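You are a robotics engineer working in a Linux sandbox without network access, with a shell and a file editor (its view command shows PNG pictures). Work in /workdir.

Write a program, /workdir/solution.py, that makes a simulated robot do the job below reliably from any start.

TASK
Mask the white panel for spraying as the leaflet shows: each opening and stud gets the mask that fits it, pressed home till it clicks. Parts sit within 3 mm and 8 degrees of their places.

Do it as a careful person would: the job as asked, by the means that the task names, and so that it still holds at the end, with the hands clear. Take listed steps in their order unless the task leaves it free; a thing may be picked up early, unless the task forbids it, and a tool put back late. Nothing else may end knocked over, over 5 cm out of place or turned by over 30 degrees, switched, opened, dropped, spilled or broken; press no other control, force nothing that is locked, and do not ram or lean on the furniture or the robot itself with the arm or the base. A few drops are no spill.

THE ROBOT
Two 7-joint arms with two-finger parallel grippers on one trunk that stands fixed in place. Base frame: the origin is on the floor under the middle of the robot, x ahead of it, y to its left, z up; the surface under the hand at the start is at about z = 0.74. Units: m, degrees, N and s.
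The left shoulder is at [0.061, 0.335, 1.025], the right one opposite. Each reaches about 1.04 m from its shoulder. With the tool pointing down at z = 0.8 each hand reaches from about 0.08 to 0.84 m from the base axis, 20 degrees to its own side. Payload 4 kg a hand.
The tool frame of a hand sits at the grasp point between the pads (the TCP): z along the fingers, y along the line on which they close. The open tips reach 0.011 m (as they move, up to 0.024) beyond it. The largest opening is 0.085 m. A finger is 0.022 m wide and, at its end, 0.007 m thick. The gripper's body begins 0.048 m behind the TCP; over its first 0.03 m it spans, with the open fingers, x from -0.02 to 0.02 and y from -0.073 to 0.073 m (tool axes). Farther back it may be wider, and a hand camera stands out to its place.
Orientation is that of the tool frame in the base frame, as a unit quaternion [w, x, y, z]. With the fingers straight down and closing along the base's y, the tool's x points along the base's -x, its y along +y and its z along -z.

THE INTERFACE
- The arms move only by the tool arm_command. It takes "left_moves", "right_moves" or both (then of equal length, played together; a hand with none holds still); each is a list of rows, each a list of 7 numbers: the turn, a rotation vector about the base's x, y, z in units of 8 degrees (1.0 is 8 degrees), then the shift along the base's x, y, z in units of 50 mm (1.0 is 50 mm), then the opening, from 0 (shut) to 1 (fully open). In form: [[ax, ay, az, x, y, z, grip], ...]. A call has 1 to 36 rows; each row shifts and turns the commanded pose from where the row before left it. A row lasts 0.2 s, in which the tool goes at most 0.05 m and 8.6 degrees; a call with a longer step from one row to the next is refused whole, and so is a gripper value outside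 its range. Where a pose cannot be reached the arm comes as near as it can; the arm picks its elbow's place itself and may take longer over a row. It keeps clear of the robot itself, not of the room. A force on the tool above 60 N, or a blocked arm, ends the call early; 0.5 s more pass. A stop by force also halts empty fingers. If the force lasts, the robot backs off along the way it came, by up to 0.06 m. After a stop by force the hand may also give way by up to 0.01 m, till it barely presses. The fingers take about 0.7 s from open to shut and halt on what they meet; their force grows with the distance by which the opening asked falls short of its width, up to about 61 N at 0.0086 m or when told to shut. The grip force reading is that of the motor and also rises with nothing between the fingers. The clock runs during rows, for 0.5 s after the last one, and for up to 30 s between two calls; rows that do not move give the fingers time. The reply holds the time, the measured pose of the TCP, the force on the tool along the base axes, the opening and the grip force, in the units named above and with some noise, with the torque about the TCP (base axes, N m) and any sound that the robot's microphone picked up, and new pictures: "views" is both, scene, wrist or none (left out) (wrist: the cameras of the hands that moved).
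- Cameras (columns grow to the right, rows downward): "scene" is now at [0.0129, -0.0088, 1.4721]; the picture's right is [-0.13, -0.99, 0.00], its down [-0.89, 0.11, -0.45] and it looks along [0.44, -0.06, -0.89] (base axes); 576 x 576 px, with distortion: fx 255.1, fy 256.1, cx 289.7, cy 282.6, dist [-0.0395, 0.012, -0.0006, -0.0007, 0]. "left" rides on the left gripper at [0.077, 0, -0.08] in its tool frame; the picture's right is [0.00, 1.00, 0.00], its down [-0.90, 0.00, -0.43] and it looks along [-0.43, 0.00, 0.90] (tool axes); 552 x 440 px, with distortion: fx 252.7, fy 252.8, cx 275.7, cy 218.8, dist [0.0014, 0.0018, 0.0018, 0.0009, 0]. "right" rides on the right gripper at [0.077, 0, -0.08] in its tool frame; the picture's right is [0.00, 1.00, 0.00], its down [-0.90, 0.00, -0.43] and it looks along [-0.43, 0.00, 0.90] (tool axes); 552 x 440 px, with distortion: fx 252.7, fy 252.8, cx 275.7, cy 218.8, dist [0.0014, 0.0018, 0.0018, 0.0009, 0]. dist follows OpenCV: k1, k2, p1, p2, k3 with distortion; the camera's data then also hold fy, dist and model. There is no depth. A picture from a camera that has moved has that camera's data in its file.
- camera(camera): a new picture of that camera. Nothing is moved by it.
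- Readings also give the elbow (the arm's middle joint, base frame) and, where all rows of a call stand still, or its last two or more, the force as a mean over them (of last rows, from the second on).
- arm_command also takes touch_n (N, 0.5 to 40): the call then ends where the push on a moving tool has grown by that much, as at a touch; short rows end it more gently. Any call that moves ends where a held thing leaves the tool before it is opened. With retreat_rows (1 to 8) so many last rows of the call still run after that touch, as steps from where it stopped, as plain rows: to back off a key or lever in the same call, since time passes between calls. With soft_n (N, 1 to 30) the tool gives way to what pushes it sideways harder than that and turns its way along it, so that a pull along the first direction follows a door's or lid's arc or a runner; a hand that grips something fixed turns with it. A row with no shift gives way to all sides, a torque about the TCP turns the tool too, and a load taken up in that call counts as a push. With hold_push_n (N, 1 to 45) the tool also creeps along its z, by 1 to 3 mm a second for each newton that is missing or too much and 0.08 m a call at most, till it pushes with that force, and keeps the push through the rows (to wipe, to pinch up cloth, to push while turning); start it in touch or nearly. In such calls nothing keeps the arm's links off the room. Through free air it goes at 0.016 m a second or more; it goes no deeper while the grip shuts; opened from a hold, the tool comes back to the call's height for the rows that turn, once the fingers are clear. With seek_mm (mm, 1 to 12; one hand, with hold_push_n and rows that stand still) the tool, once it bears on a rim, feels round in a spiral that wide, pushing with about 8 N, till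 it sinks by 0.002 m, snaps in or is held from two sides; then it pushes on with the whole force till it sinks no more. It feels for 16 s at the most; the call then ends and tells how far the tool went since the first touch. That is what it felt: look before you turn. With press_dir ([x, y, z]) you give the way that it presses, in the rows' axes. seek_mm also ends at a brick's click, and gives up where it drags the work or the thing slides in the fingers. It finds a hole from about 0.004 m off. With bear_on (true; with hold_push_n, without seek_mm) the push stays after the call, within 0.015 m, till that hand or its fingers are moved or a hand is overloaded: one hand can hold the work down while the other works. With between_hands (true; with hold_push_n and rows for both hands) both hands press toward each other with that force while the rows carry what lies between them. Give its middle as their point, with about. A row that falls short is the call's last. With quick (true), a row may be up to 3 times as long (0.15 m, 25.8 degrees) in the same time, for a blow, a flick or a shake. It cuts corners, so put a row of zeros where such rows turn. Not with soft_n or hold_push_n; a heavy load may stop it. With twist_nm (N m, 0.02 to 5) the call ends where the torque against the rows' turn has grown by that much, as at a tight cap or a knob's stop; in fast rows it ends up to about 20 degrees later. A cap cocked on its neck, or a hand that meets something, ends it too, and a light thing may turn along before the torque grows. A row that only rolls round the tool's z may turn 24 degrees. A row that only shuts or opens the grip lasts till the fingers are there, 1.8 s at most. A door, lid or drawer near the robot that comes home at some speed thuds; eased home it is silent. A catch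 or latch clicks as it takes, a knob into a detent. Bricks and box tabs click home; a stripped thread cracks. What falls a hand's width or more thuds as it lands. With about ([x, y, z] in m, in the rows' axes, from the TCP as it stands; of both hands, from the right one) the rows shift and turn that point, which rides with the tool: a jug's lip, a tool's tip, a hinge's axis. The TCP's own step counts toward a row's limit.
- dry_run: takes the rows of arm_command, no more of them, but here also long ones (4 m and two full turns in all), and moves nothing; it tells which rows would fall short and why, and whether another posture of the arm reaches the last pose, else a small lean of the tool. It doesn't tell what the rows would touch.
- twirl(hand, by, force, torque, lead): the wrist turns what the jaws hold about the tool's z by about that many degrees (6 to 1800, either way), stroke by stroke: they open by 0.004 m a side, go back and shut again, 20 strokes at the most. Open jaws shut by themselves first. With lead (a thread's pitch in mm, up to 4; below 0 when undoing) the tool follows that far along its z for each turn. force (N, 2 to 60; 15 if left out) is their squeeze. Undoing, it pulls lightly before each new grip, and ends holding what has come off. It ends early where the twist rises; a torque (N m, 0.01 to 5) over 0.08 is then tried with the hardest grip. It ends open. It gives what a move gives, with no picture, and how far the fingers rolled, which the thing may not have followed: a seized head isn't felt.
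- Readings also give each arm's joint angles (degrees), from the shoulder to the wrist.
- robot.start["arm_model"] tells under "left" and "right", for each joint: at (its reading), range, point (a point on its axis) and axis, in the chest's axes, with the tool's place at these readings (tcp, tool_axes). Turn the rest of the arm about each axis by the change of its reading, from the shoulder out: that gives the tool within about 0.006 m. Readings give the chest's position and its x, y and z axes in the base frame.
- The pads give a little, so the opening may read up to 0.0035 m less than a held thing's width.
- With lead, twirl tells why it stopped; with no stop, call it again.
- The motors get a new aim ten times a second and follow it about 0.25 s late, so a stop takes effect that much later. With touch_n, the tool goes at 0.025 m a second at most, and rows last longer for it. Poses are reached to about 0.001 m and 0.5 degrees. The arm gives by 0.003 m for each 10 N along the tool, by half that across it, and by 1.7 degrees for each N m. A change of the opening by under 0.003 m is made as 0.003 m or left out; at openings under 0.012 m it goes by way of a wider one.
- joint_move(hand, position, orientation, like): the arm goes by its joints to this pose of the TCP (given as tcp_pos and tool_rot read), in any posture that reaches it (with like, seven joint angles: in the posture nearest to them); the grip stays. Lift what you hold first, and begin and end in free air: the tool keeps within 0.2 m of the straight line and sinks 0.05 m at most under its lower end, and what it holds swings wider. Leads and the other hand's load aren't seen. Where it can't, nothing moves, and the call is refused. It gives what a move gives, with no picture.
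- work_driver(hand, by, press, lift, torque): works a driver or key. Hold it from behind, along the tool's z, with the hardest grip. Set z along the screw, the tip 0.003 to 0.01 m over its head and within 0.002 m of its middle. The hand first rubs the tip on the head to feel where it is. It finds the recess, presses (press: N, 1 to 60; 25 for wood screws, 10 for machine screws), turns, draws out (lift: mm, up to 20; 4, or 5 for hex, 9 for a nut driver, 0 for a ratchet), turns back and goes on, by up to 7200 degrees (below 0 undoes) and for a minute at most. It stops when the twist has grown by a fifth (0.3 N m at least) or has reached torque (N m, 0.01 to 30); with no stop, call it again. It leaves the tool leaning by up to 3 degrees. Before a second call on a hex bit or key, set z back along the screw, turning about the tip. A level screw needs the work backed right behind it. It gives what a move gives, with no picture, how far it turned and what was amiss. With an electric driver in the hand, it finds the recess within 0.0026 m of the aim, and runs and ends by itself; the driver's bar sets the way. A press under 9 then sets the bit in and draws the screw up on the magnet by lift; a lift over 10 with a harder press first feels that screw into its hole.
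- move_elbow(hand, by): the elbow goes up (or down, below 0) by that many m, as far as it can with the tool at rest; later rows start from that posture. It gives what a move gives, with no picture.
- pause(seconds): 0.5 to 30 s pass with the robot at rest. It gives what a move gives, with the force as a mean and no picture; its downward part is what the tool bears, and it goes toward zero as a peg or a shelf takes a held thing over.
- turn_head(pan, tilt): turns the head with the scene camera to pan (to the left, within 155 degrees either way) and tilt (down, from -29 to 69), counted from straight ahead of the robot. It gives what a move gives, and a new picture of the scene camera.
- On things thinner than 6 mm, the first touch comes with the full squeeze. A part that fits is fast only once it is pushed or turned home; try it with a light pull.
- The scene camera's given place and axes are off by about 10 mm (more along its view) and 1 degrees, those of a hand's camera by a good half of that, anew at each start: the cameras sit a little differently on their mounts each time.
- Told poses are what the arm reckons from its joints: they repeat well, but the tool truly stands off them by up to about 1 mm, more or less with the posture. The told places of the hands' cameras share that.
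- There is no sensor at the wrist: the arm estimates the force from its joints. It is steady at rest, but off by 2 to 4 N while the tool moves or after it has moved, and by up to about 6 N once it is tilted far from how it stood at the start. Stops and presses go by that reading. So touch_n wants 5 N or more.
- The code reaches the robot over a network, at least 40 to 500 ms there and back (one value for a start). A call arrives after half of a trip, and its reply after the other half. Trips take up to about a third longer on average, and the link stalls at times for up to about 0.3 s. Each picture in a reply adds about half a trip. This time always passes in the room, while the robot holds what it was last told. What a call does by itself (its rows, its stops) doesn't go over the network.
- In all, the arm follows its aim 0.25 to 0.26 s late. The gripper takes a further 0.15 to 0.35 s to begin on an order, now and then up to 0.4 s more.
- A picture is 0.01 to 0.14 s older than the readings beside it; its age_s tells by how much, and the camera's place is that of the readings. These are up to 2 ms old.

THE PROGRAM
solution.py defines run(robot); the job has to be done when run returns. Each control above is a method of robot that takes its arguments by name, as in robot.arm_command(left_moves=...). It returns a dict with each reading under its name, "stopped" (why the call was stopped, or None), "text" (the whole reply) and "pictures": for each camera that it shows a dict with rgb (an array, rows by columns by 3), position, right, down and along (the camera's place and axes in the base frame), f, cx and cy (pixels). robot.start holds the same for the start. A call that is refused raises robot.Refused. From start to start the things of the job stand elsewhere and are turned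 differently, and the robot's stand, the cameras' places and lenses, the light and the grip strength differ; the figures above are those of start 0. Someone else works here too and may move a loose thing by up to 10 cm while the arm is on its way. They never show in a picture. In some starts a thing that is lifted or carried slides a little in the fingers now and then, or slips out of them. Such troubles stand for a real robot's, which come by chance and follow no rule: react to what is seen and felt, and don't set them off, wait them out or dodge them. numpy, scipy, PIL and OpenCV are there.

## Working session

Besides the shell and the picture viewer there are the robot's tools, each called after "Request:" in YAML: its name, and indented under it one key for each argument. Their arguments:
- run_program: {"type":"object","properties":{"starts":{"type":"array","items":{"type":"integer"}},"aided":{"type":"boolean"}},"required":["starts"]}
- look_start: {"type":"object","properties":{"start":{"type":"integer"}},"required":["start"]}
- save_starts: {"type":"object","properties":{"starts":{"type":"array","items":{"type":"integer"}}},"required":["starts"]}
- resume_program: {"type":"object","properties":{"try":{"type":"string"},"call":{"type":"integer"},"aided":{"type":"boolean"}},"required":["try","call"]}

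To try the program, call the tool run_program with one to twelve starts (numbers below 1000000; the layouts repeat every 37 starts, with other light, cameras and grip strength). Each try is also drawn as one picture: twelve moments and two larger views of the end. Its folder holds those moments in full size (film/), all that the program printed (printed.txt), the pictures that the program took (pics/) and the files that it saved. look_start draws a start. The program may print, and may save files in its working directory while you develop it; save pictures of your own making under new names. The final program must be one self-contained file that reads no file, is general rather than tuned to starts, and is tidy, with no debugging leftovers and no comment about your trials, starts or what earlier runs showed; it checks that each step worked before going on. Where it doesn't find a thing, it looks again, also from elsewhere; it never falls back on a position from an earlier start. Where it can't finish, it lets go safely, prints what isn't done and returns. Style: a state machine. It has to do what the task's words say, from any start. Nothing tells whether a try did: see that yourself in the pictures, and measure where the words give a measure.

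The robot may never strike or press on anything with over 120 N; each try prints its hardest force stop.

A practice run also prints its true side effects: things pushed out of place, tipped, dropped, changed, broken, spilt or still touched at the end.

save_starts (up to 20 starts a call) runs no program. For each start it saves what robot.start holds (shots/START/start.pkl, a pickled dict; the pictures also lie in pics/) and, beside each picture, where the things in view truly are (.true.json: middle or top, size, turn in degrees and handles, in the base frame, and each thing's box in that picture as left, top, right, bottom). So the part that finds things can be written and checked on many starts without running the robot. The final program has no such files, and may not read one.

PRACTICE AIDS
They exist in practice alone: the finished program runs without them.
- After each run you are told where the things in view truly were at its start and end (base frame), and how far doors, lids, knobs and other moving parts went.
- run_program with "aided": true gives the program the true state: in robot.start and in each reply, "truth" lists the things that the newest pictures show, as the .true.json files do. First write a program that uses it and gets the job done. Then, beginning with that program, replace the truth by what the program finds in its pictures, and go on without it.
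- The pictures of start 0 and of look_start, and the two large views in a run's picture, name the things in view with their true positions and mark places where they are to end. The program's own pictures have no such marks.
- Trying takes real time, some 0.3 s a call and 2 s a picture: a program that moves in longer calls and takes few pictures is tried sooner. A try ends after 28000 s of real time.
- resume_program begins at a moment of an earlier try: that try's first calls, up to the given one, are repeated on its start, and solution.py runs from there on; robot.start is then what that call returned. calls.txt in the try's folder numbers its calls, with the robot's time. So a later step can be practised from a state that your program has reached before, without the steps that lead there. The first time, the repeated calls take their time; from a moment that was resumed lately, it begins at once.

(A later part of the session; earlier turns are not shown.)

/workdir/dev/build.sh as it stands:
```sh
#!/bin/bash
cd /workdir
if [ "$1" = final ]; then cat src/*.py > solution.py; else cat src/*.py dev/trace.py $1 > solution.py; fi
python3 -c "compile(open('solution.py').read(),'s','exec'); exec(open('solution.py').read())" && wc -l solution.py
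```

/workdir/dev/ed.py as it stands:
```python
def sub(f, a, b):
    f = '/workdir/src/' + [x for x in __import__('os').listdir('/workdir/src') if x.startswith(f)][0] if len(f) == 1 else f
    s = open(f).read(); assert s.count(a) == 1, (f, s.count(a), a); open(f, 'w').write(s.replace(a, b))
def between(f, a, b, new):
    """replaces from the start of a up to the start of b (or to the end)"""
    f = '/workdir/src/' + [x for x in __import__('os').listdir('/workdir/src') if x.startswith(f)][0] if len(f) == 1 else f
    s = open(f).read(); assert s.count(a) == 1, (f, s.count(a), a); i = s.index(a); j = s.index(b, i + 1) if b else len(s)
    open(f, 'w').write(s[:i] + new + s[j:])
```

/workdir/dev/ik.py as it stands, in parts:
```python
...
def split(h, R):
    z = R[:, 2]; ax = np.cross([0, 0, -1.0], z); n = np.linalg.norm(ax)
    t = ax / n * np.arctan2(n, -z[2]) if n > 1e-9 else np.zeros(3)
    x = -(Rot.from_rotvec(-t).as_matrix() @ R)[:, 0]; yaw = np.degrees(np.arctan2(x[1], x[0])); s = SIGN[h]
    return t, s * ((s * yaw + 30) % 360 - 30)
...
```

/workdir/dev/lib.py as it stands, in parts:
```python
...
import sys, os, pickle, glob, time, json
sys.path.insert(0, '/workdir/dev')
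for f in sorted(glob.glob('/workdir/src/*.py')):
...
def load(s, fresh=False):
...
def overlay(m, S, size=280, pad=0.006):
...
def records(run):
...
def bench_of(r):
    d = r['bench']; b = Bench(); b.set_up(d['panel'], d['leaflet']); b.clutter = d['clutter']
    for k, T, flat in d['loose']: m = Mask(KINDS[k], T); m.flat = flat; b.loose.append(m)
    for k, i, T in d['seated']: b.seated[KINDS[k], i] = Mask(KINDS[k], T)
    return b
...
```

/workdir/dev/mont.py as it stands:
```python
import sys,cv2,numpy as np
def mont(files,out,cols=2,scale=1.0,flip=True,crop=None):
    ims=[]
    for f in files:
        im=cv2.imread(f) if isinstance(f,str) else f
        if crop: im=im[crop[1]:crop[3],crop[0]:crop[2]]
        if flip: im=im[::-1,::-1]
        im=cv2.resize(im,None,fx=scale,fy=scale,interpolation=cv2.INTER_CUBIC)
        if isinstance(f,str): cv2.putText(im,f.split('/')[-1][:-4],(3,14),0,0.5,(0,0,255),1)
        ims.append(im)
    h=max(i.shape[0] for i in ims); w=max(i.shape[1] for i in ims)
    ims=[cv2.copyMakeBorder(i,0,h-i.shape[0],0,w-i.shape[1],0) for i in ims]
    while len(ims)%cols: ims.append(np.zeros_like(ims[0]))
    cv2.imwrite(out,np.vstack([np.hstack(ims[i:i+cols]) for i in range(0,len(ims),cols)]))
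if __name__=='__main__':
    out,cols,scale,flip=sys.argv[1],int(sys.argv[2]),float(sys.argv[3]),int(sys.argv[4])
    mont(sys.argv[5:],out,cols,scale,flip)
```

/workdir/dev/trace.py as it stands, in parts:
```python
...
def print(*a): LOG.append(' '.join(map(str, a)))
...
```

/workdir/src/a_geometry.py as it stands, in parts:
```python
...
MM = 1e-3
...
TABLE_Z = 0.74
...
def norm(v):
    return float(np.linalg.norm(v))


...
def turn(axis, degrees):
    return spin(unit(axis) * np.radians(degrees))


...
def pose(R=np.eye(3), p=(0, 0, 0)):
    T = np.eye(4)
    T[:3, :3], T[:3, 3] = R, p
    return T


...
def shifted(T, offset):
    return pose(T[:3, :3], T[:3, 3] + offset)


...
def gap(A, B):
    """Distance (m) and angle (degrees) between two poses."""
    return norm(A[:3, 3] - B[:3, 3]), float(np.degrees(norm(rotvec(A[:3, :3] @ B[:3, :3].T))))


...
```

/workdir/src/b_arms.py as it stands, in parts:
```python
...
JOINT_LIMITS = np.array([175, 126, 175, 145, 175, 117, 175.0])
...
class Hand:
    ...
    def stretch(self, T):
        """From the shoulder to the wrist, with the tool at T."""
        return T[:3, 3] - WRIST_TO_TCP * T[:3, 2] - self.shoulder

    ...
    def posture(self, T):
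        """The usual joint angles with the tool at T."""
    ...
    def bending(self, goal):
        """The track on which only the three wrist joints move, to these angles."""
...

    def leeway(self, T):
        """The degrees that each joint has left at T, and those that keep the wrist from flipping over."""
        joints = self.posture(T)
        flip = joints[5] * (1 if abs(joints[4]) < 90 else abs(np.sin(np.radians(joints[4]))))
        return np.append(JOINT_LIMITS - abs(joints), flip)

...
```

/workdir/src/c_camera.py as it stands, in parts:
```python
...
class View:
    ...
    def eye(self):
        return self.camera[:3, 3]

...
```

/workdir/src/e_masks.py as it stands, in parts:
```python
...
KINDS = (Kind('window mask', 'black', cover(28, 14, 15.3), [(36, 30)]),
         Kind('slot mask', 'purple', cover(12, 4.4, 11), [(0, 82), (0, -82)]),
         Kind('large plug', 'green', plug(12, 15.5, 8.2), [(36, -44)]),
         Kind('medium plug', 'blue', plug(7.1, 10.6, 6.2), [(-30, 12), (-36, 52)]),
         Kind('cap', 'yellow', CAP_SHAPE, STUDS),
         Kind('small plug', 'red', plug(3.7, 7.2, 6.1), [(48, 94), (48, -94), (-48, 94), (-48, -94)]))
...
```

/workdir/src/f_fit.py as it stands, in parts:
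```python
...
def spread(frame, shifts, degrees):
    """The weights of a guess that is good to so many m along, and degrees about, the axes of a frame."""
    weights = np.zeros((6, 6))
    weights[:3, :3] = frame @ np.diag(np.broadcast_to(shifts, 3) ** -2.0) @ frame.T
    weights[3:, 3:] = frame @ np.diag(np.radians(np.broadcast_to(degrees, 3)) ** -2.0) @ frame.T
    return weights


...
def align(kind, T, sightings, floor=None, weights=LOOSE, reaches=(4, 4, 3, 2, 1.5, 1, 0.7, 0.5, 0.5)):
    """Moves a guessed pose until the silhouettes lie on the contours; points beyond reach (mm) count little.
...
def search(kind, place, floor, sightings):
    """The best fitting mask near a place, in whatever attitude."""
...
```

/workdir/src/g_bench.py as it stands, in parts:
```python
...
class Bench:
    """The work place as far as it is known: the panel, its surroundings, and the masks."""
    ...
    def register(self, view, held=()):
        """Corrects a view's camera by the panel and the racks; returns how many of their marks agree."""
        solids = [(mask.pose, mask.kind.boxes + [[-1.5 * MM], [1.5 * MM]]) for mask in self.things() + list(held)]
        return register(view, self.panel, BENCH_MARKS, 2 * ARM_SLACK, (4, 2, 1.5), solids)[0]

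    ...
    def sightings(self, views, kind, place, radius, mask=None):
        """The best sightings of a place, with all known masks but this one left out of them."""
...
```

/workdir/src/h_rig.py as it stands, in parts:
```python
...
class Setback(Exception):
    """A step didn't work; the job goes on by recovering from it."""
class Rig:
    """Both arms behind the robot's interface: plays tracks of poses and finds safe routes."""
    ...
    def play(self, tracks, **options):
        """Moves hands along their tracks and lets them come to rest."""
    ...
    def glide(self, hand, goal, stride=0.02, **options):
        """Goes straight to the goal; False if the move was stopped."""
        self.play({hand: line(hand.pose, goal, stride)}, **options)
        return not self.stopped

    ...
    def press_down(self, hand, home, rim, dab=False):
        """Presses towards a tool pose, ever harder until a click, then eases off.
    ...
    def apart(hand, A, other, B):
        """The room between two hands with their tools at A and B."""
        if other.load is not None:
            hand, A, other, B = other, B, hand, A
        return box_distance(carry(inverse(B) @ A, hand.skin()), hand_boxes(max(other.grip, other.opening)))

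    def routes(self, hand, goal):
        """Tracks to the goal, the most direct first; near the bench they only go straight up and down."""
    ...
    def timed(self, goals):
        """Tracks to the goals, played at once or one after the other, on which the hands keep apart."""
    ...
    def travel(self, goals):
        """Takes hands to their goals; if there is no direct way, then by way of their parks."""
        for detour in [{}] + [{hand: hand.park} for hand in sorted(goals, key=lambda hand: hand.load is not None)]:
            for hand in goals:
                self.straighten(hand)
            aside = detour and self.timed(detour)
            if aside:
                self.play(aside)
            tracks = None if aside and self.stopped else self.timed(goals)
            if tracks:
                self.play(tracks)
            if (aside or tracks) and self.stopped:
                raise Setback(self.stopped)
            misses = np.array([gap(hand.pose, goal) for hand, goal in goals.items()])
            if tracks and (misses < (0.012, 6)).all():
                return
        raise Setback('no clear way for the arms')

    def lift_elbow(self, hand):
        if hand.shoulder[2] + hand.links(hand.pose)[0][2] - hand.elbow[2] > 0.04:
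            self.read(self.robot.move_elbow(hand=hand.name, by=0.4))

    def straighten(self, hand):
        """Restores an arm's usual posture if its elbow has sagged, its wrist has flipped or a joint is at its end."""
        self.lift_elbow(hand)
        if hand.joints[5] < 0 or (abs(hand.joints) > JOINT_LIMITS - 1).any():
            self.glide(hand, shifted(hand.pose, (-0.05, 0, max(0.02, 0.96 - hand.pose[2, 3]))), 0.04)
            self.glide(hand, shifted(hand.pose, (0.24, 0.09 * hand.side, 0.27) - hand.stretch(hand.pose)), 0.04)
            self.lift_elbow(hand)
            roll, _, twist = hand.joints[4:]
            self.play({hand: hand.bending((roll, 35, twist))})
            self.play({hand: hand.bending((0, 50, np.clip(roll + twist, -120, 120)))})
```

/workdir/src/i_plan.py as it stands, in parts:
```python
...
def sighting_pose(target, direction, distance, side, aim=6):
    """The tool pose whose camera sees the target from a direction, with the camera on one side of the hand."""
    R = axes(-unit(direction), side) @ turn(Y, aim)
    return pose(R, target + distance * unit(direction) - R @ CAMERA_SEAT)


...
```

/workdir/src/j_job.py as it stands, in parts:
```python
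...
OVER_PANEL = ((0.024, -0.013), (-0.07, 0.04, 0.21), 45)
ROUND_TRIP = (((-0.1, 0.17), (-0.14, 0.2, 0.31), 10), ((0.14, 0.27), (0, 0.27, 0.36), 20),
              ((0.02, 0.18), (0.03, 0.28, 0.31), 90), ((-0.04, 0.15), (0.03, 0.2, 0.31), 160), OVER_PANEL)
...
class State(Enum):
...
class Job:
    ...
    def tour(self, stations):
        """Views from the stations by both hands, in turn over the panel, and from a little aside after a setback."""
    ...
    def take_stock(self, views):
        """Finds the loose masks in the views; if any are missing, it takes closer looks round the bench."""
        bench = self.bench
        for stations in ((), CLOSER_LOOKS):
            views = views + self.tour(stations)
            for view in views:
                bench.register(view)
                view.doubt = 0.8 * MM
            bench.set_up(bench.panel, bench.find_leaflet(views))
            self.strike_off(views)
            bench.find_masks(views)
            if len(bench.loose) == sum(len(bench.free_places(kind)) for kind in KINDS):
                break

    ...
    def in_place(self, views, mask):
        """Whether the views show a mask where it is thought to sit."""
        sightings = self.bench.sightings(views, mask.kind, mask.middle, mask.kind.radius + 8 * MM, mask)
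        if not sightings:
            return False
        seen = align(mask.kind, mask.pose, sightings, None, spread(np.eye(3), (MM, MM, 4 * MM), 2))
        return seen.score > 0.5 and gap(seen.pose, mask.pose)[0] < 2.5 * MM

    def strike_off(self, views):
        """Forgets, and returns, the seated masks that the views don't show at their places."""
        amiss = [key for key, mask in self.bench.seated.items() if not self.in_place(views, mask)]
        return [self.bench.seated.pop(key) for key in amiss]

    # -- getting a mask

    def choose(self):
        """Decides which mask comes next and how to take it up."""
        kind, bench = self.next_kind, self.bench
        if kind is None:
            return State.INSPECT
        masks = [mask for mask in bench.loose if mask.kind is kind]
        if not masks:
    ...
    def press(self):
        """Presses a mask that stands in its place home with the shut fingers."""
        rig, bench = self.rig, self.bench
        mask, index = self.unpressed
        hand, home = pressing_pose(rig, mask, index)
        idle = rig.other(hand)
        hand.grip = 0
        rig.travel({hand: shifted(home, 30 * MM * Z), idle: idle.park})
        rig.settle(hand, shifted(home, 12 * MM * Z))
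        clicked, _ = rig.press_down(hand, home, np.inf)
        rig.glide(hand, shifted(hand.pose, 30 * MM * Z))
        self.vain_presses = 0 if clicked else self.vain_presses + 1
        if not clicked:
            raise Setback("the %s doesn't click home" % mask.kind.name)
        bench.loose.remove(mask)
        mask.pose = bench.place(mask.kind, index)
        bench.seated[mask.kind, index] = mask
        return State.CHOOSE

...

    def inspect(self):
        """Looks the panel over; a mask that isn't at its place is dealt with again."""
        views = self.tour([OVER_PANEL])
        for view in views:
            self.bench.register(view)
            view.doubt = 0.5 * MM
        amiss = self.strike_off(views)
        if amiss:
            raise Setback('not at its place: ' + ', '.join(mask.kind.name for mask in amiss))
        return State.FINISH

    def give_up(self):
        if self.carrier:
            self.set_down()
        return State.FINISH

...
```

```bash
cd /workdir; head -40 runs/026_start17/log.txt | cut -c1-200; python3 dev/odd.py 026 | awk '/^== 026_start17/{s=1;next} /^==/{s=0} !s'
```

```text
[0 0s] LOCATE 
locate: no clear way for the arms
[1 5s] RECOVER 
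recover: no clear way for the arms
[3 11s] RECOVER 
recover: no clear way for the arms
[5 16s] RECOVER 
recover: no clear way for the arms
[7 21s] RECOVER 
recover: no clear way for the arms
[9 27s] RECOVER 
recover: no clear way for the arms
[11 32s] RECOVER 
recover: no clear way for the arms
[13 37s] RECOVER 
recover: no clear way for the arms
[15 42s] RECOVER 
recover: no clear way for the arms
[17 47s] RECOVER 
recover: no clear way for the arms
[19 52s] RECOVER 
recover: no clear way for the arms
[21 56s] RECOVER 
recover: no clear way for the arms
[23 62s] RECOVER 
recover: no clear way for the arms
[25 66s] RECOVER 
recover: no clear way for the arms
[27 71s] RECOVER 
recover: no clear way for the arms
[29 76s] RECOVER 
recover: no clear way for the arms
[31 81s] RECOVER 
recover: no clear way for the arms
[33 86s] RECOVER 
recover: no clear way for the arms
[35 91s] RECOVER 
recover: no clear way for the arms
[37 96s] RECOVER 
recover: no clear way for the arms
== 026_start0 END calls 505 sim 1084 real 982 seated 13
[0 0s] LOCATE 
    found b0.93 p0.90 p0.90 g0.94 b0.91 b0.89 y0.87 y0.91 y0.90 r0.84 r0.85 r0.86 r0.83 panel [624.1 -99.8]
[27 52s] SEAT left open 30.4 pitch 10
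    text: the left tool went since the first touch: [0.0003, 0.0002, -0.0003]
    press 8:4.9[0.2,-0.0] 8(-2,3) o31.9 | S8:-0.8[1.8,0.4] 8(2,-3) o31.9 | 22:-1.1[1.6,0.9] 23(-1,-1) o31.9 | 34:-2.3[1.4,0.8] 35(-4,1) o32.3* | 3:-2.3[1.7,0.7] 3(1,-3) o32.3*
[135 309s] SEAT right open 14.8 pitch 0
    UNFLIP left [ 84.  12. 120. 123. 168. -64.  -9.]
    text: left hand out of reach, approached as far as the arm can: row 12 (row 12: the arm would meet the robot's body; short by 0.038 m and 7.0 degrees)
    text: left hand out of reach, approached as far as the arm can: row 14 (row 14: the arm would meet the robot's body; short by 0.008 m and 2.0 degrees)
[254 567s] SEAT left open 10.3 pitch 10
seat: the cap doesn't show between the fingers
[257 575s] RECOVER left open 10.3 pitch 10
[293 639s] SEAT left open 9.5 pitch 10
    press 8:13.1[-0.1,-0.7] 8(-2,1) o9.5 | 8:13.0[0.7,1.3] 6(-2,1) o9.5 | 8:13.0[-1.2,0.1] 7(-2,1) o9.5 | 8:12.8[2.2,-1.6] 7(-2,2) o9.5 | 8:12.8[0.9,-2.5] 7(-3,3) o9.5 | 8:13.0[-0.8,1.3] 7(-3,2) o9.5 
forces 34 22 34 34 34 22 22 34 22 22 22 22 8 | moves 2
== 026_start10 END calls 541 sim 1121 real 1004 seated 13
[0 0s] LOCATE 
    found b0.95 p0.89 p0.91 g0.92 b0.90 b0.89 y0.88 y0.88 y0.88 r0.86 r0.87 r0.87 r0.88 panel [ 574.7 -100. ]
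[28 51s] SEAT left open 11.8 pitch 0
    stopped: stopped in row 7 (left hand): the held thing left the tool; the commanded pose is now the measured one
seat: stopped in row 7 (left hand): the held thing left the tool; the commanded pose is now the measured one
[29 54s] RECOVER left open 0.0 pitch 0
[31 56s] SURVEY 
    found b0.93 p0.90 p0.90 g0.93 b0.90 b0.90 y0.88 y0.87 y0.88 r0.86 r0.87 r0.87 r0.88 panel [ 574.7 -100. ]
[157 326s] SEAT right open 15.2 pitch 0
    UNFLIP left [ 86.  12. 120. 123. 169. -64. -10.]
    text: left hand out of reach, approached as far as the arm can: row 11 (row 11: the arm would meet the robot's body; short by 0.034 m and 6.0 degrees)
    text: left hand out of reach, approached as far as the arm can: row 14 (row 14: the arm would meet the robot's body; short by 0.026 m and 7.0 degrees)
[267 565s] SEAT left open 10.6 pitch 0
    press 8:12.0[0.7,0.2] 6(-2,2) o10.6 | 8:1.1[-0.5,-0.5] 4(-0,3) o12.5 | 22:-0.1[-0.6,0.2] 23(-2,6) o12.5* | 3:-0.1[-0.5,-0.0] 2(0,4) o12.5*
[401 823s] PICK red [-158  -27    7] tilt 92 right cost 1.4 lean 2 pitch 90 w 14 gap 4.0 
pick: the small plug is not where it was
[403 829s] RECOVER 
[405 832s] SURVEY 
    UNFLIP right [-108.   14.  -99.  120.   11.   60.  173.]
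    found r0.89 r0.86 r0.88 panel [ 574.7 -100. ]
[519 1064s] SEAT right open 11.8 pitch 0
    text: left hand out of reach, approached as far as the arm can: row 35 (row 35: the arm would meet the other arm; short by 0.007 m and 4.0 degrees)
forces 34 34 22 34 34 34 22 34 22 22 8 8 22 | moves 2
== 026_start13 END calls 519 sim 1043 real 952 seated 13
[0 0s] LOCATE 
    found b0.91 p0.89 p0.90 g0.93 b0.89 b0.90 y0.92 y0.90 y0.89 r0.86 r0.86 r0.88 r0.86 panel [575.3 -50.2]
[82 156s] HAND_OVER left open 30.1 pitch 100
    UNFLIP left [ 83.  12. 118. 123. 164. -64. -96.]
[95 192s] SEAT right open 11.5 pitch 0
    text: left hand out of reach, approached as far as the arm can: row 18 (row 18: joint 1 at its end (1 is at the shoulder); short by 0.004 m and 2.0 degrees)
    text: left hand out of reach, approached as far as the arm can: row 1 (row 1: joint 1 at its end (1 is at the shoulder); short by 0.019 m and 0.0 degrees)
    UNFLIP left [ 58. -14.  67. 123. -11.  21.  47.]
    text: left hand out of reach, approached as far as the arm can: row 10 (row 10: joint 1 at its end (1 is at the shoulder); short by 0.005 m and 1.0 degrees)
    UNFLIP left [ 39.  -7.  55. 123.  10.  27.  72.]
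[172 382s] HAND_OVER right open 19.6 pitch 90
[220 469s] HAND_OVER right open 19.6 pitch 90
[262 548s] SEAT left open 10.8 pitch 1
    press 8:1.6[0.4,-0.4] 10(-3,3) o12.8 | 22:1.3[0.4,-0.1] 25(-4,4) o12.8 | 34:-4.2[-0.2,0.3] 35(-7,6) o12.8* | 3:-4.3[-0.0,0.1] 4(-0,1) o12.8*
[294 608s] SEAT left open 10.8 pitch 0
    press 8:1.3[0.6,-0.1] 7(-1,2) o12.4 | 22:-1.4[1.0,0.5] 21(-1,3) o12.4 | 34:-11.4[0.1,0.5] 35(-2,2) o12.4* | 3:-11.4[0.3,0.4] 4(2,-2) o12.4*
[371 764s] SEAT left open 12.1 pitch 0
    text: right hand out of reach, approached as far as the arm can: row 1 (row 1: the arm would meet the other arm; short by 0.024 m and 0.0 degrees)
[445 912s] HAND_OVER right open 13.7 pitch 90
forces 34 22 22 34 22 22 34 34 22 22 22 22 22 | moves 5
== 026_start2 END calls 510 sim 1035 real 959 seated 13
[0 0s] LOCATE 
    found b0.93 p0.90 p0.90 g0.93 b0.90 b0.92 y0.90 y0.88 y0.84 r0.88 r0.87 r0.87 r0.87 panel [575.1 -99.4]
[62 117s] SEAT right open 11.2 pitch 0
    text: left hand out of reach, approached as far as the arm can: row 14 (row 14: the arm would meet the robot's body; short by 0.003 m and 7.0 degrees)
    UNFLIP left [ 71. -23.  70. 123. -92. -16. 155.]
    text: left hand out of reach, approached as far as the arm can: row 10 (row 10: joint 1 at its end (1 is at the shoulder); short by 0.017 m and 5.0 degrees)
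    UNFLIP left [ 56. -12.  67. 123.  24.  21.  69.]
[175 380s] HAND_OVER right open 19.6 pitch 111
[283 577s] SEAT left open 9.6 pitch 0
    press 8:12.8[-0.0,-0.9] 9(0,0) o9.6 | 8:1.0[0.7,-0.3] 8(-2,4) o12.8 | 22:-0.2[-0.1,0.2] 24(-4,5) o12.8* | 3:-0.2[0.1,0.1] 3(-3,3) o12.8*
[329 676s] HAND_OVER left open 9.2 pitch 90
[340 693s] SEAT right open 10.4 pitch 0
    text: left hand out of reach, approached as far as the arm can: row 14 (row 14: the arm would meet the robot's body; short by 0.015 m and 4.0 degrees)
    text: left hand out of reach, approached as far as the arm can: row 10 (row 10: the arm would meet the other arm; short by 0.016 m and 5.0 degrees)
seat: no clear way for the arms
[344 714s] RECOVER right open 10.4 pitch 0
[395 809s] PICK red [109 314   8] tilt 92 left cost 1.4 lean 2 pitch 90 w 14 gap 4.0 
    UNFLIP right [ 36.  -7.  53. 122.  21. -11.  29.]
forces 34 34 34 34 22 22 22 22 34 8 22 22 22 | moves 3
== 026_start3 END calls 534 sim 1209 real 1067 seated 13
[0 0s] LOCATE 
    found b0.89 p0.89 p0.89 g0.92 b0.89 b0.90 y0.87 y0.89 y0.90 r0.84 r0.85 r0.88 r0.85 panel [574.6  49.7]
[27 60s] SEAT left open 11.6 pitch 20
    text: right hand out of reach, approached as far as the arm can: row 15 (row 15: the arm would meet the robot's body; short by 0.007 m and 2.0 degrees)
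[171 399s] PICK blue [-180 -282   10] tilt 100 right cost 1.3 lean 10 pitch 110 w 21 gap 4.0 
    UNFLIP right [ 59. -14.  68. 123. -65. -12.  74.]
[193 452s] SEAT left open 12.0 pitch 0
    text: right hand out of reach, approached as far as the arm can: row 32 (row 32: the arm would meet the robot's body; short by 0.004 m and 4.0 degrees)
    text: right hand out of reach, approached as far as the arm can: row 13 (row 13: the arm would meet the robot's body; short by 0.025 m and 7.0 degrees)
[283 667s] PICK yellow [  60 -302    7] tilt 90 right cost 0.9 lean 0 pitch 90 w 24 gap 4.0 MOVE hollow 2.56
[296 700s] PICK yellow [-121  -20    7] tilt 90 left cost 1.3 lean 0 pitch 90 w 13 gap 4.0 hollow 3.40
pick: the fingers missed the cap
[303 714s] RECOVER 
[305 718s] SURVEY 
    found y0.89 r0.84 r0.87 r0.87 r0.84 panel [574.6  49.7]
[324 746s] PICK yellow [-133 -115    7] tilt 90 right cost 1.3 lean 0 pitch 90 w 13 gap 4.0 hollow 0.06
    hollow -1.53
[326 755s] PICK yellow [-134 -115    7] tilt 90 right cost 0.8 lean 0 pitch 90 w 14 gap 4.0 MOVE hollow 1.47
[389 890s] SEAT left open 12.0 pitch 0
    text: right hand out of reach, approached as far as the arm can: row 4 (row 4: the arm would meet the other arm; short by 0.04 m and 0.0 degrees)
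[505 1153s] HAND_OVER left open 13.6 pitch 90
forces 22 34 34 34 22 22 22 22 22 22 22 22 22 | moves 4
== 026_start9 END calls 863 sim 1592 real 1339 seated 13
[0 0s] LOCATE 
    found b0.93 p0.89 p0.91 g0.91 b0.89 b0.91 y0.90 y0.88 y0.89 r0.87 r0.84 r0.85 r0.83 panel [575.2 -49.9]
[79 158s] SET_DOWN right open 30.0 pitch 72
    UNFLIP left [ 85.  12. 120. 123. 168. -64.  -9.]
[87 180s] PICK purple [-120   49    7] tilt 96 left cost 1.7 lean 4 pitch 100 w 31 gap 4.0 
    text: left hand out of reach, approached as far as the arm can: row 15 (row 15: joint 1 at its end (1 is at the shoulder); short by 0.017 m and 5.0 degrees)
    UNFLIP left [ 49. -10.  62. 123.  11.  65.  27.]
    text: left hand out of reach, approached as far as the arm can: row 15 (row 15: joint 1 at its end (1 is at the shoulder); short by 0.017 m and 5.0 degrees)
    UNFLIP left [ 50. -10.  63. 123.  11.  65.  26.]
[143 318s] SEAT right open 15.2 pitch 0
    UNFLIP left [ 84.  12. 120. 123. 169. -63.  -9.]
[184 400s] SEAT left open 12.1 pitch 0
    text: left hand out of reach, approached as far as the arm can: row 19 (row 19: joint 1 at its end (1 is at the shoulder); short by 0.007 m and 7.0 degrees)
    UNFLIP left [ 55. -12.  66. 123.  -3.  64. 142.]
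[302 623s] PICK yellow [-150 -225    6] tilt 90 right cost 1.4 lean 0 pitch 90 w 13 gap 4.0 hollow 0.38
    hollow -0.14
[386 793s] HAND_OVER left open 13.7 pitch 90
[423 856s] HAND_OVER left open 13.7 pitch 90
[495 984s] INSPECT 
inspect: not at its place: medium plug
[499 991s] RECOVER 
[501 994s] SURVEY 
    found b0.69 panel [575.2 -49.9]
[537 1044s] PRESS 
    press 8:0.2[0.3,0.3] 8(-1,2) o0.0 | 22:0.2[0.2,0.2] 23(-2,3) o0.0 | 34:0.1[0.1,0.2] 35(-4,5) o0.0 | 45:0.1[-0.0,0.2] 49(-6,7) o0.0 | 3:0.2[0.6,-0.1] 3(-0,1) o0.0
press: the medium plug doesn't click home
[546 1072s] RECOVER 
[548 1074s] SURVEY 
    UNFLIP right [-106.   16.  -99.  120.    6.   63.  174.]
    found b0.70 panel [575.2 -49.9]
[589 1140s] PRESS 
    press 8:0.2[0.8,0.1] 8(-1,2) o0.0 | 22:0.2[0.7,-0.0] 25(-2,3) o0.0 | 34:0.1[0.6,-0.1] 37(-4,3) o0.0 | 45:0.1[0.5,-0.1] 49(-4,5) o0.0 | 3:0.3[1.2,-0.3] 6(-1,2) o0.0
press: the medium plug doesn't click home
[600 1171s] RECOVER 
[602 1173s] SURVEY 
    found  panel [575.2 -49.9]
choose: no medium plug in sight
[638 1221s] RECOVER 
[640 1232s] SURVEY 
    found b0.69 panel [575.2 -49.9]
[676 1281s] PICK blue [-38  51  58] tilt 0 left cost 1.2 lean 0 pitch 0 w 13 gap 4.0 
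pick: the fingers missed the medium plug
[684 1304s] RECOVER 
[686 1306s] SURVEY 
    found  panel [575.2 -49.9]
choose: no medium plug in sight
[722 1358s] RECOVER 
[724 1368s] SURVEY 
    found b0.68 panel [575.2 -49.9]
[760 1416s] PICK blue [-37  51  58] tilt 0 left cost 1.2 lean 0 pitch 0 w 13 gap 4.0 
pick: the fingers missed the medium plug
[768 1438s] RECOVER 
[770 1441s] SURVEY 
    found b0.70 panel [575.2 -49.9]
[806 1489s] PICK blue [-37  51  58] tilt 0 left cost 1.2 lean 0 pitch 0 w 13 gap 4.0 
    stopped: stopped in row 4 (left hand): the held thing left the tool; the commanded pose is now the measured one
     heard: pop
pick: the medium plug slipped as it was lifted
[814 1511s] RECOVER left open 0.0 pitch 0
[816 1513s] SURVEY 
    found b0.73 panel [575.2 -49.9]
[852 1562s] PRESS 
forces 34 22 34 34 22 22 22 22 22 22 22 22 22 - - 22 | moves 2
```

```bash
cd /workdir; ls shots; python3 - <<'E'
import sys; sys.path.insert(0,'dev')
from lib import *
for s in sorted(map(int,os.listdir('shots'))):
    st=pickle.load(open(f'shots/{s}/start.pkl','rb'))
    class R: start=st
    rig=Rig(R,Bench()); a,b=rig.hands
    goals={hand: sighting_pose(np.array([0.6, 0.17 * hand.side, TABLE_Z]), (-0.42, 0, 1), 0.42, turn(Z, 5 * hand.side) @ -X) for hand in rig.hands}
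    print(s, a.pose[:3,3], b.pose[:3,3], 'apart %.3f'%rig.apart(a,a.pose,b,b.pose), a.joints.round(), b.joints.round(), bool(rig.timed(goals)))
J=pickle.load(open('runs/026_start17/joints.pkl','rb'))
for c,s,r in J[:3]: print(c,s,r)
E
cat runs/026_start17/calls.txt | head -4 | cut -c1-300
```

```text
0
1
10
11
12
13
14
15
16
17
18
19
2
3
4
5
6
7
8
9
0 [0.4511 0.0866 1.0582] [ 0.463  -0.2842  1.1005] apart 0.219 [ 15.  23. -26.  77.  10.  82. 139.] [-40.  28. -75.  80.  27.  92. 147.] True
1 [0.4938 0.2263 1.0436] [ 0.4359 -0.1448  1.0988] apart 0.222 [-12.  24. -38.  82.  15.  79. 153.] [ -1.  18. -38.  79.  11.  87. 144.] True
2 [0.4407 0.1305 1.0771] [ 0.4172 -0.1924  1.0739] apart 0.170 [  7.  19. -30.  81.   9.  83. 144.] [-23.  18. -60.  89.  16.  82. 142.] True
3 [0.4425 0.3165 1.0561] [ 0.4538 -0.0738  1.0628] apart 0.237 [-50.  30. -82.  91.  30.  85. 146.] [ 21.  23. -18.  75.   7.  83. 141.] True
4 [0.4517 0.0887 1.0358] [ 0.4911 -0.2329  1.0383] apart 0.169 [ 12.  24. -30.  81.  12.  78. 138.] [-26.  32. -65.  84.  29.  83. 141.] True
5 [0.486  0.2431 1.0283] [ 0.4392 -0.1342  1.0427] apart 0.224 [-31.  36. -74.  86.  34.  84. 136.] [  1.  21. -37.  86.  13.  77. 141.] True
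6 [0.429  0.1656 1.0945] [ 0.44   -0.1329  1.0646] apart 0.146 [  4.  14. -26.  83.   6.  84. 150.] [  0.  20. -39.  83.  13.  81. 141.] True
7 [0.4665 0.2783 1.0891] [ 0.5074 -0.1954  1.0079] apart 0.326 [-35.  25. -65.  82.  22.  88. 151.] [-14.  32. -50.  83.  24.  77. 142.] True
8 [0.4162 0.1954 1.1009] [ 0.5184 -0.1624  1.0203] apart 0.220 [ -2.  11. -29.  85.   5.  85. 154.] [ -3.  31. -38.  77.  19.  79. 145.] True
9 [0.4059 0.2154 1.0878] [ 0.5072 -0.1944  1.0047] apart 0.270 [ -1.   8. -23.  90.   3.  82. 158.] [-13.  32. -49.  83.  24.  76. 142.] True
10 [0.5253 0.1388 1.0312] [ 0.5344 -0.328   1.0087] apart 0.314 [  1.  32. -38.  72.  20.  82. 142.] [-36.  39. -66.  81.  36.  83. 150.] True
11 [0.5176 0.1656 1.0342] [ 0.4223 -0.1819  1.0808] apart 0.205 [ -2.  29. -36.  76.  17.  81. 146.] [-12.  16. -46.  86.  12.  82. 146.] True
12 [0.4968 0.2206 1.0502] [ 0.4325 -0.1576  1.1056] apart 0.230 [-22.  32. -62.  80.  28.  84. 141.] [  3.  16. -30.  80.   8.  87. 148.] True
13 [0.4932 0.2277 1.0397] [ 0.5031 -0.2065  1.0157] apart 0.281 [ -5.  22. -26.  83.  10.  77. 158.] [-17.  32. -54.  83.  26.  78. 142.] True
14 [0.4489 0.0975 1.083 ] [ 0.4485 -0.3067  1.0539] apart 0.251 [ 15.  21. -24.  75.   8.  85. 142.] [-48.  36. -88.  91.  36.  88. 139.] True
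15 [0.4177 0.193  1.1041] [ 0.471  -0.2719  1.0648] apart 0.313 [-24.  18. -62.  84.  16.  87. 142.] [-30.  23. -56.  85.  19.  82. 154.] True
16 [0.499  0.2161 1.0185] [ 0.5005 -0.2125  1.0434] apart 0.276 [-25.  38. -70.  84.  35.  83. 134.] [-18.  30. -55.  80.  24.  82. 144.] True
17 [0.4461 0.3105 1.0822] [ 0.3746 -0.0324  1.1074] apart 0.193 [  48.   14.   59.   90.  -12.   83. -168.] [ 42.  16.  -2.  76.   1.  88. 136.] False
18 [0.4411 0.1304 1.0438] [ 0.4775 -0.2596  1.0547] apart 0.237 [  8.  20. -28.  86.   9.  77. 144.] [-35.  34. -76.  84.  32.  87. 140.] True
19 [0.4221 0.1813 1.0741] [ 0.4107 -0.2061  1.0804] apart 0.234 [ -5.  14. -36.  88.   8.  81. 149.] [-32.  21. -72.  89.  20.  84. 139.] True
1 locate {'left_tcp_pos': [0.4461, 0.3105, 1.0822], 'left_tool_rot': [0.0, 0.0, 1.0, 0.0], 'left_contact_force': [-0.3, -0.7, 0.0], 'left_mean force': [-0.31, -0.74, 0.04], 'left_torque': [0.05, -0.06, -0.15], 'left_opening': 0.0851, 'left_grasp_force': 0.1, 'left_joint angles': [48.4, 14.4, 59.4, 89.7, -12.4, 83.1, -168.3], 'left_elbow': [0.139, 0.2531, 1.4311], 'right_tcp_pos': [0.3998, -0.4003, 0.9597], 'right_tool_rot': [0.001, 0.424, 0.906, 0.0], 'right_contact_force': [0.7, -2.6, 0.3], 'right_mean force': [1.07, -3.28, 0.48], 'right_torque': [0.4, 0.15, -0.18], 'right_opening': 0.0851, 'right_grasp_force': 0.0, 'right_joint angles': [7.6, 11.2, 23.1, 111.9, -5.1, 57.7, 147.6], 'right_elbow': [0.1441, -0.325, 1.4372]}
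2 recover {'left_tcp_pos': [0.4461, 0.3105, 1.0822], 'left_tool_rot': [0.0, 0.0, 1.0, 0.0], 'left_contact_force': [-0.3, -0.7, 0.0], 'left_mean force': [-0.31, -0.71, 0.02], 'left_torque': [0.03, -0.07, -0.15], 'left_opening': 0.0851, 'left_grasp_force': 0.1, 'left_joint angles': [48.4, 14.4, 59.4, 89.7, -12.4, 83.1, -168.3], 'left_elbow': [0.139, 0.2531, 1.4311], 'right_tcp_pos': [0.3999, -0.3999, 0.9599], 'right_tool_rot': [0.001, 0.424, 0.906, 0.0], 'right_contact_force': [0.9, -2.5, 0.4], 'right_mean force': [0.81, -2.51, 0.28], 'right_torque': [0.42, 0.17, -0.17], 'right_opening': 0.0851, 'right_grasp_force': 0.1, 'right_joint angles': [7.7, 11.2, 23.1, 111.9, -5.1, 57.8, 147.5], 'right_elbow': [0.1441, -0.325, 1.4372]}
3 recover {'left_tcp_pos': [0.4461, 0.3105, 1.0822], 'left_tool_rot': [0.0, 0.0, 1.0, 0.0], 'left_contact_force': [-0.3, -0.7, 0.0], 'left_mean force': [-0.28, -0.7, 0.02], 'left_torque': [0.05, -0.05, -0.15], 'left_opening': 0.0851, 'left_grasp_force': 0.1, 'left_joint angles': [48.4, 14.4, 59.4, 89.7, -12.4, 83.1, -168.3], 'left_elbow': [0.139, 0.2531, 1.4311], 'right_tcp_pos': [0.3999, -0.3999, 0.9599], 'right_tool_rot': [0.001, 0.424, 0.906, 0.0], 'right_contact_force': [0.8, -2.5, 0.2], 'right_mean force': [0.85, -2.53, 0.26], 'right_torque': [0.39, 0.17, -0.17], 'right_opening': 0.0851, 'right_grasp_force': 0.1, 'right_joint angles': [7.7, 11.2, 23.1, 111.9, -5.1, 57.8, 147.5], 'right_elbow': [0.1441, -0.325, 1.4372]}
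1 5.1 s arm_command
2 6.9 s arm_command
3 10.6 s arm_command
4 12.4 s arm_command
```

```bash
cd /workdir; grep -A6 "^\[495" runs/026_start9/log.txt; python3 - <<'E'
import sys; sys.path.insert(0,'dev')
from lib import *
R=records('026_start9'); r=[r for r in R if r['state']=='inspect'][0]; b=bench_of(r); ims=[]
for (k,i),m in b.seated.items():
    S=b.sightings(r['views'],k,m.middle,k.radius+8*MM,m)
    seen=align(k,m.pose,S,None,spread(np.eye(3),(MM,MM,4*MM),2))
    print(k.name,i,len(S),round(seen.score,2),(seen.middle-m.middle)/MM)
    if k is KINDS[3]:
        ims+=overlay(seen,S,400,0.02)
mont(ims,'/tmp/m.png',4,1,flip=False)
E
```

```text
[495 984s] INSPECT 
inspect: not at its place: medium plug
[499 991s] RECOVER 
[501 994s] SURVEY 
    found b0.69 panel [575.2 -49.9]
[537 1044s] PRESS 
    press 8:0.2[0.3,0.3] 8(-1,2) o0.0 | 22:0.2[0.2,0.2] 23(-2,3) o0.0 | 34:0.1[0.1,0.2] 35(-4,5) o0.0 | 45:0.1[-0.0,0.2] 49(-6,7) o0.0 | 3:0.2[0.6,-0.1] 3(-0,1) o0.0
window mask 0 2 0.97 [ 0.5233  0.2561 -1.0926]
slot mask 0 2 0.96 [ 0.3968  0.323  -0.2965]
slot mask 1 2 0.96 [ 0.5876  0.3011 -1.194 ]
large plug 0 2 0.95 [ 0.389   0.5364 -1.6756]
medium plug 0 2 0.96 [ 0.6026  0.4854 -1.3437]
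medium plug 1 1 0.94 [ 1.1825  0.5228 -2.1887]
cap 0 2 0.87 [ 1.0043  0.2381 -1.8622]
cap 1 2 0.89 [ 0.705   0.3718 -1.9299]
cap 2 1 0.89 [ 0.1399 -0.2549 -1.1138]
small plug 0 2 0.92 [ 0.1727  0.2456 -0.0509]
small plug 1 2 0.9 [ 0.8414  0.1503 -2.1025]
small plug 2 1 0.94 [ 0.9876  0.2397 -0.1729]
small plug 3 1 0.96 [-0.0748  0.1754  1.0709]
```

View /tmp/m.png

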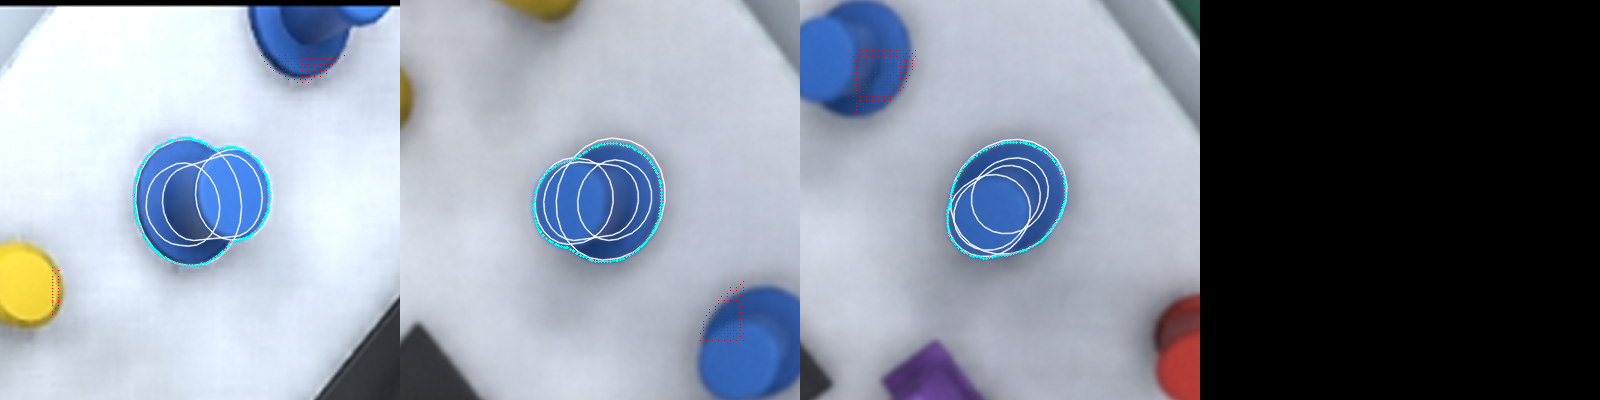

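```bash
cd /workdir; python3 - <<'E'
import sys; sys.path.insert(0,'/workdir/dev')
from ed import *
sub('b', "    def leeway(self, T):", '''    def contorted(self):
        """Whether the wrist has flipped or is wound the other way round, or a joint is at its end."""
        winding = (self.joints - self.posture(self.pose))[[4, 6]].sum()
        return self.joints[5] < 0 or abs(winding) > 180 or (abs(self.joints) > JOINT_LIMITS - 1).any()

    def leeway(self, T):''')
sub('h', """            for hand in goals:
                self.straighten(hand)
""", """            for hand in goals:
                self.lift_elbow(hand)
                if hand.contorted() or hand in detour and not any(self.routes(hand, hand.park)):
                    self.straighten(hand)
""")
between('h', "    def straighten(self, hand):", None, '''    def straighten(self, hand):
        """Takes a hand up into free air and gives its arm the usual posture back."""
        self.glide(hand, shifted(hand.pose, (-0.05, 0, max(0.02, 0.96 - hand.pose[2, 3]))), 0.04)
        self.glide(hand, shifted(hand.pose, (0.24, 0.09 * hand.side, 0.27) - hand.stretch(hand.pose)), 0.04)
        self.lift_elbow(hand)
        roll, _, twist = hand.joints[4:]
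        self.play({hand: hand.bending((roll, 35, twist))})
        self.play({hand: hand.bending((0, 50, np.clip(roll + twist, -120, 120)))})
''')
sub('j', """        return seen.score > 0.5 and gap(seen.pose, mask.pose)[0] < 2.5 * MM
""", """        offset = (seen.pose - mask.pose)[:3, 3]
        return seen.score > 0.5 and norm(offset[:2]) < 3 * MM and offset[2] < 3 * MM
""")
between('j', "    def inspect(self):", "    def give_up(self):", '''    def inspect(self):
        """Looks the panel over, from more sides if in doubt; a mask that isn't at its place is dealt with again."""
        views = []
        for stations in ([OVER_PANEL], ROUND_TRIP):
            for view in self.tour(stations):
                self.bench.register(view)
                view.doubt = 0.5 * MM
                views.append(view)
            if all(self.in_place(views, mask) for mask in self.bench.seated.values()):
                return State.FINISH
        raise Setback('a mask is not at its place')

''')
between('j', "    def strike_off(self, views):", "    # -- getting a mask", "")
sub('j', "            self.strike_off(views)\n", "            bench.seated = {key: mask for key, mask in bench.seated.items() if self.in_place(views, mask)}\n")
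sub('j', '''        """Presses a mask that stands in its place home with the shut fingers."""''', '''        """Presses a mask that stands in its place home with the shut fingers; one that is home already won't click."""''')
sub('j', """        clicked, _ = rig.press_down(hand, home, np.inf)
        rig.glide(hand, shifted(hand.pose, 30 * MM * Z))
        self.vain_presses = 0 if clicked else self.vain_presses + 1
        if not clicked:
""", """        clicked, _ = rig.press_down(hand, home, np.inf)
        is_home = clicked or abs(hand.pose[2, 3] - home[2, 3]) < 0.7 * MM
        rig.glide(hand, shifted(hand.pose, 30 * MM * Z))
        self.vain_presses = 0 if is_home else self.vain_presses + 1
        if not is_home:
""")
E
grep -n "^    # -- getting" -B6 src/j_job.py; dev/build.sh; grep -h -A1 "^    press" runs/02[56]*/log.txt | grep "^    fit" | awk '{print $2}' | sort | head -5; grep -h -A1 "^    press" runs/02[56]*/log.txt | grep "^    fit" | python3 -c "
import sys,re,numpy as np
d=np.array([[float(x) for x in re.search(r'd \[(.*?)\]',l).group(1).split()] for l in sys.stdin]); print(len(d), np.hypot(d[:,0],d[:,1]).max(), d[:,2].min(), d[:,2].max())"
```

```text
152-        if not sightings:
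153-            return False
154-        seen = align(mask.kind, mask.pose, sightings, None, spread(np.eye(3), (MM, MM, 4 * MM), 2))
155-        offset = (seen.pose - mask.pose)[:3, 3]
156-        return seen.score > 0.5 and norm(offset[:2]) < 3 * MM and offset[2] < 3 * MM
157-
158:    # -- getting a mask
2268 solution.py
0.77
0.79
0.82
0.83
0.83
156 0.6708203932499369 -0.9 0.8
```

Request:
save_starts:
  starts: [37,40,47,51,54,91,128]

```text
shots/37: start.pkl, pics/000_scene.true.json, pics/000_right.true.json, pics/000_left.true.json
shots/40: start.pkl, pics/000_scene.true.json, pics/000_right.true.json, pics/000_left.true.json
shots/47: start.pkl, pics/000_scene.true.json, pics/000_right.true.json, pics/000_left.true.json
shots/51: start.pkl, pics/000_scene.true.json, pics/000_right.true.json, pics/000_left.true.json
shots/54: start.pkl, pics/000_scene.true.json, pics/000_right.true.json, pics/000_left.true.json
shots/91: start.pkl, pics/000_scene.true.json, pics/000_right.true.json, pics/000_left.true.json
shots/128: start.pkl, pics/000_scene.true.json, pics/000_right.true.json, pics/000_left.true.json
```

```bash
cd /workdir; python3 - <<'E'
import sys; sys.path.insert(0,'dev')
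from lib import *
for s in (0,37,3,40,10,47,14,51,17,54,91,128):
    st=pickle.load(open(f'shots/{s}/start.pkl','rb'))
    class R: start=st
    rig=Rig(R,Bench()); a,b=rig.hands
    print(s, a.pose[:3,3], b.pose[:3,3], a.joints.round(), b.joints.round(), a.contorted(), b.contorted(), a.posture(a.pose).round(), b.posture(b.pose).round())
E
```

```text
0 [0.4511 0.0866 1.0582] [ 0.463  -0.2842  1.1005] [ 15.  23. -26.  77.  10.  82. 139.] [-40.  28. -75.  80.  27.  92. 147.] False False [  6.  25. -41.  78.  16.  83. 134.] [-32.  18. -54.  82.  14.  87. 159.]
37 [0.5281 0.128  1.0208] [ 0.5367 -0.4022  1.0197] [  3.  33. -37.  72.  20.  81. 142.] [  30.   38.   71.   81.  -35.   86. -140.] False True [  4.  32. -34.  73.  17.  80. 143.] [-32.  28. -37.  79.  17.  78. 174.]
3 [0.4425 0.3165 1.0561] [ 0.4538 -0.0738  1.0628] [-50.  30. -82.  91.  30.  85. 146.] [ 21.  23. -18.  75.   7.  83. 141.] False False [-43.  17. -60.  93.  15.  79. 161.] [  9.  26. -39.  76.  16.  84. 133.]
40 [0.4815 0.2511 1.0715] [ 0.4429 -0.123   1.0843] [ -7.  18. -25.  82.   8.  82. 162.] [  6.  20. -33.  78.  11.  85. 142.] False False [-22.  21. -47.  82.  15.  83. 154.] [ -2.  21. -46.  79.  15.  86. 137.]
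10 [0.5253 0.1388 1.0312] [ 0.5344 -0.328   1.0087] [  1.  32. -38.  72.  20.  82. 142.] [-36.  39. -66.  81.  36.  83. 150.] False False [  2.  31. -35.  73.  17.  82. 144.] [-24.  28. -38.  82.  17.  76. 164.]
47 [0.5186 0.164  1.0209] [ 0.4862 -0.2428  1.0236] [ -5.  32. -43.  77.  21.  80. 143.] [-24.  28. -55.  87.  23.  77. 147.] False False [ -2.  29. -37.  78.  17.  78. 145.] [-19.  23. -45.  88.  17.  76. 152.]
14 [0.4489 0.0975 1.083 ] [ 0.4485 -0.3067  1.0539] [ 15.  21. -24.  75.   8.  85. 142.] [-48.  36. -88.  91.  36.  88. 139.] False False [  4.  23. -42.  76.  15.  87. 135.] [-40.  18. -58.  92.  15.  79. 160.]
51 [0.5303 0.1194 1.0278] [ 0.4348 -0.3261  1.0485] [  5.  33. -35.  70.  18.  82. 142.] [122. -38.  82.  97.  38.  89. 138.] False False [  6.  32. -33.  71.  17.  82. 143.] [-47.  17. -63.  95.  15.  77. 162.]
17 [0.4461 0.3105 1.0822] [ 0.3746 -0.0324  1.1074] [  48.   14.   59.   90.  -12.   83. -168.] [ 42.  16.  -2.  76.   1.  88. 136.] True False [-42.  17. -60.  88.  14.  83. 161.] [ 13.  21. -46.  76.  15.  90. 123.]
54 [0.4939 0.3855 1.0532] [ 0.3761 -0.0088  1.004 ] [  27.   22.   52.   85.  -18.   81. -155.] [ 45.  21.  -1.  88.   0.  71. 134.] True False [-38.  22. -45.  84.  16.  81. 172.] [ 18.  26. -42.  88.  17.  73. 118.]
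91 [0.4853 0.4669 1.0092] [ 0.533  -0.1029  1.0023] [  19.   27.   57.   89.  -23.   76. -139.] [  9.  35. -31.  71.  17.  79. 142.] False False [ -46.   25.  -42.   88.   17.   74. -178.] [  8.  34. -32.  72.  18.  79. 141.]
128 [0.4808 0.4018 1.0415] [ 0.3736 -0.0455  1.069 ] [  24.   20.   47.   88.  -15.   78. -155.] [ 37.  16.  -7.  84.   2.  81. 136.] True False [-42.  22. -47.  87.  16.  78. 174.] [  9.  20. -49.  84.  15.  83. 123.]
```

Request:
save_starts:
  starts: [38,39,41,42,43,44,45,46,48,49,50,52,53,55,56,74,77,84,88,89]

```text
shots/38: start.pkl, pics/000_scene.true.json, pics/000_right.true.json, pics/000_left.true.json
shots/39: start.pkl, pics/000_scene.true.json, pics/000_right.true.json, pics/000_left.true.json
shots/41: start.pkl, pics/000_scene.true.json, pics/000_right.true.json, pics/000_left.true.json
shots/42: start.pkl, pics/000_scene.true.json, pics/000_right.true.json, pics/000_left.true.json
shots/43: start.pkl, pics/000_scene.true.json, pics/000_right.true.json, pics/000_left.true.json
shots/44: start.pkl, pics/000_scene.true.json, pics/000_right.true.json, pics/000_left.true.json
shots/45: start.pkl, pics/000_scene.true.json, pics/000_right.true.json, pics/000_left.true.json
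shots/46: start.pkl, pics/000_scene.true.json, pics/000_right.true.json, pics/000_left.true.json
shots/48: start.pkl, pics/000_scene.true.json, pics/000_right.true.json, pics/000_left.true.json
shots/49: start.pkl, pics/000_scene.true.json, pics/000_right.true.json, pics/000_left.true.json
shots/50: start.pkl, pics/000_scene.true.json, pics/000_right.true.json, pics/000_left.true.json
shots/52: start.pkl, pics/000_scene.true.json, pics/000_right.true.json, pics/000_left.true.json
shots/53: start.pkl, pics/000_scene.true.json, pics/000_right.true.json, pics/000_left.true.json
shots/55: start.pkl, pics/000_scene.true.json, pics/000_right.true.json, pics/000_left.true.json
shots/56: start.pkl, pics/000_scene.true.json, pics/000_right.true.json, pics/000_left.true.json
shots/74: start.pkl, pics/000_scene.true.json, pics/000_right.true.json, pics/000_left.true.json
shots/77: start.pkl, pics/000_scene.true.json, pics/000_right.true.json, pics/000_left.true.json
shots/84: start.pkl, pics/000_scene.true.json, pics/000_right.true.json, pics/000_left.true.json
shots/88: start.pkl, pics/000_scene.true.json, pics/000_right.true.json, pics/000_left.true.json
shots/89: start.pkl, pics/000_scene.true.json, pics/000_right.true.json, pics/000_left.true.json
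```

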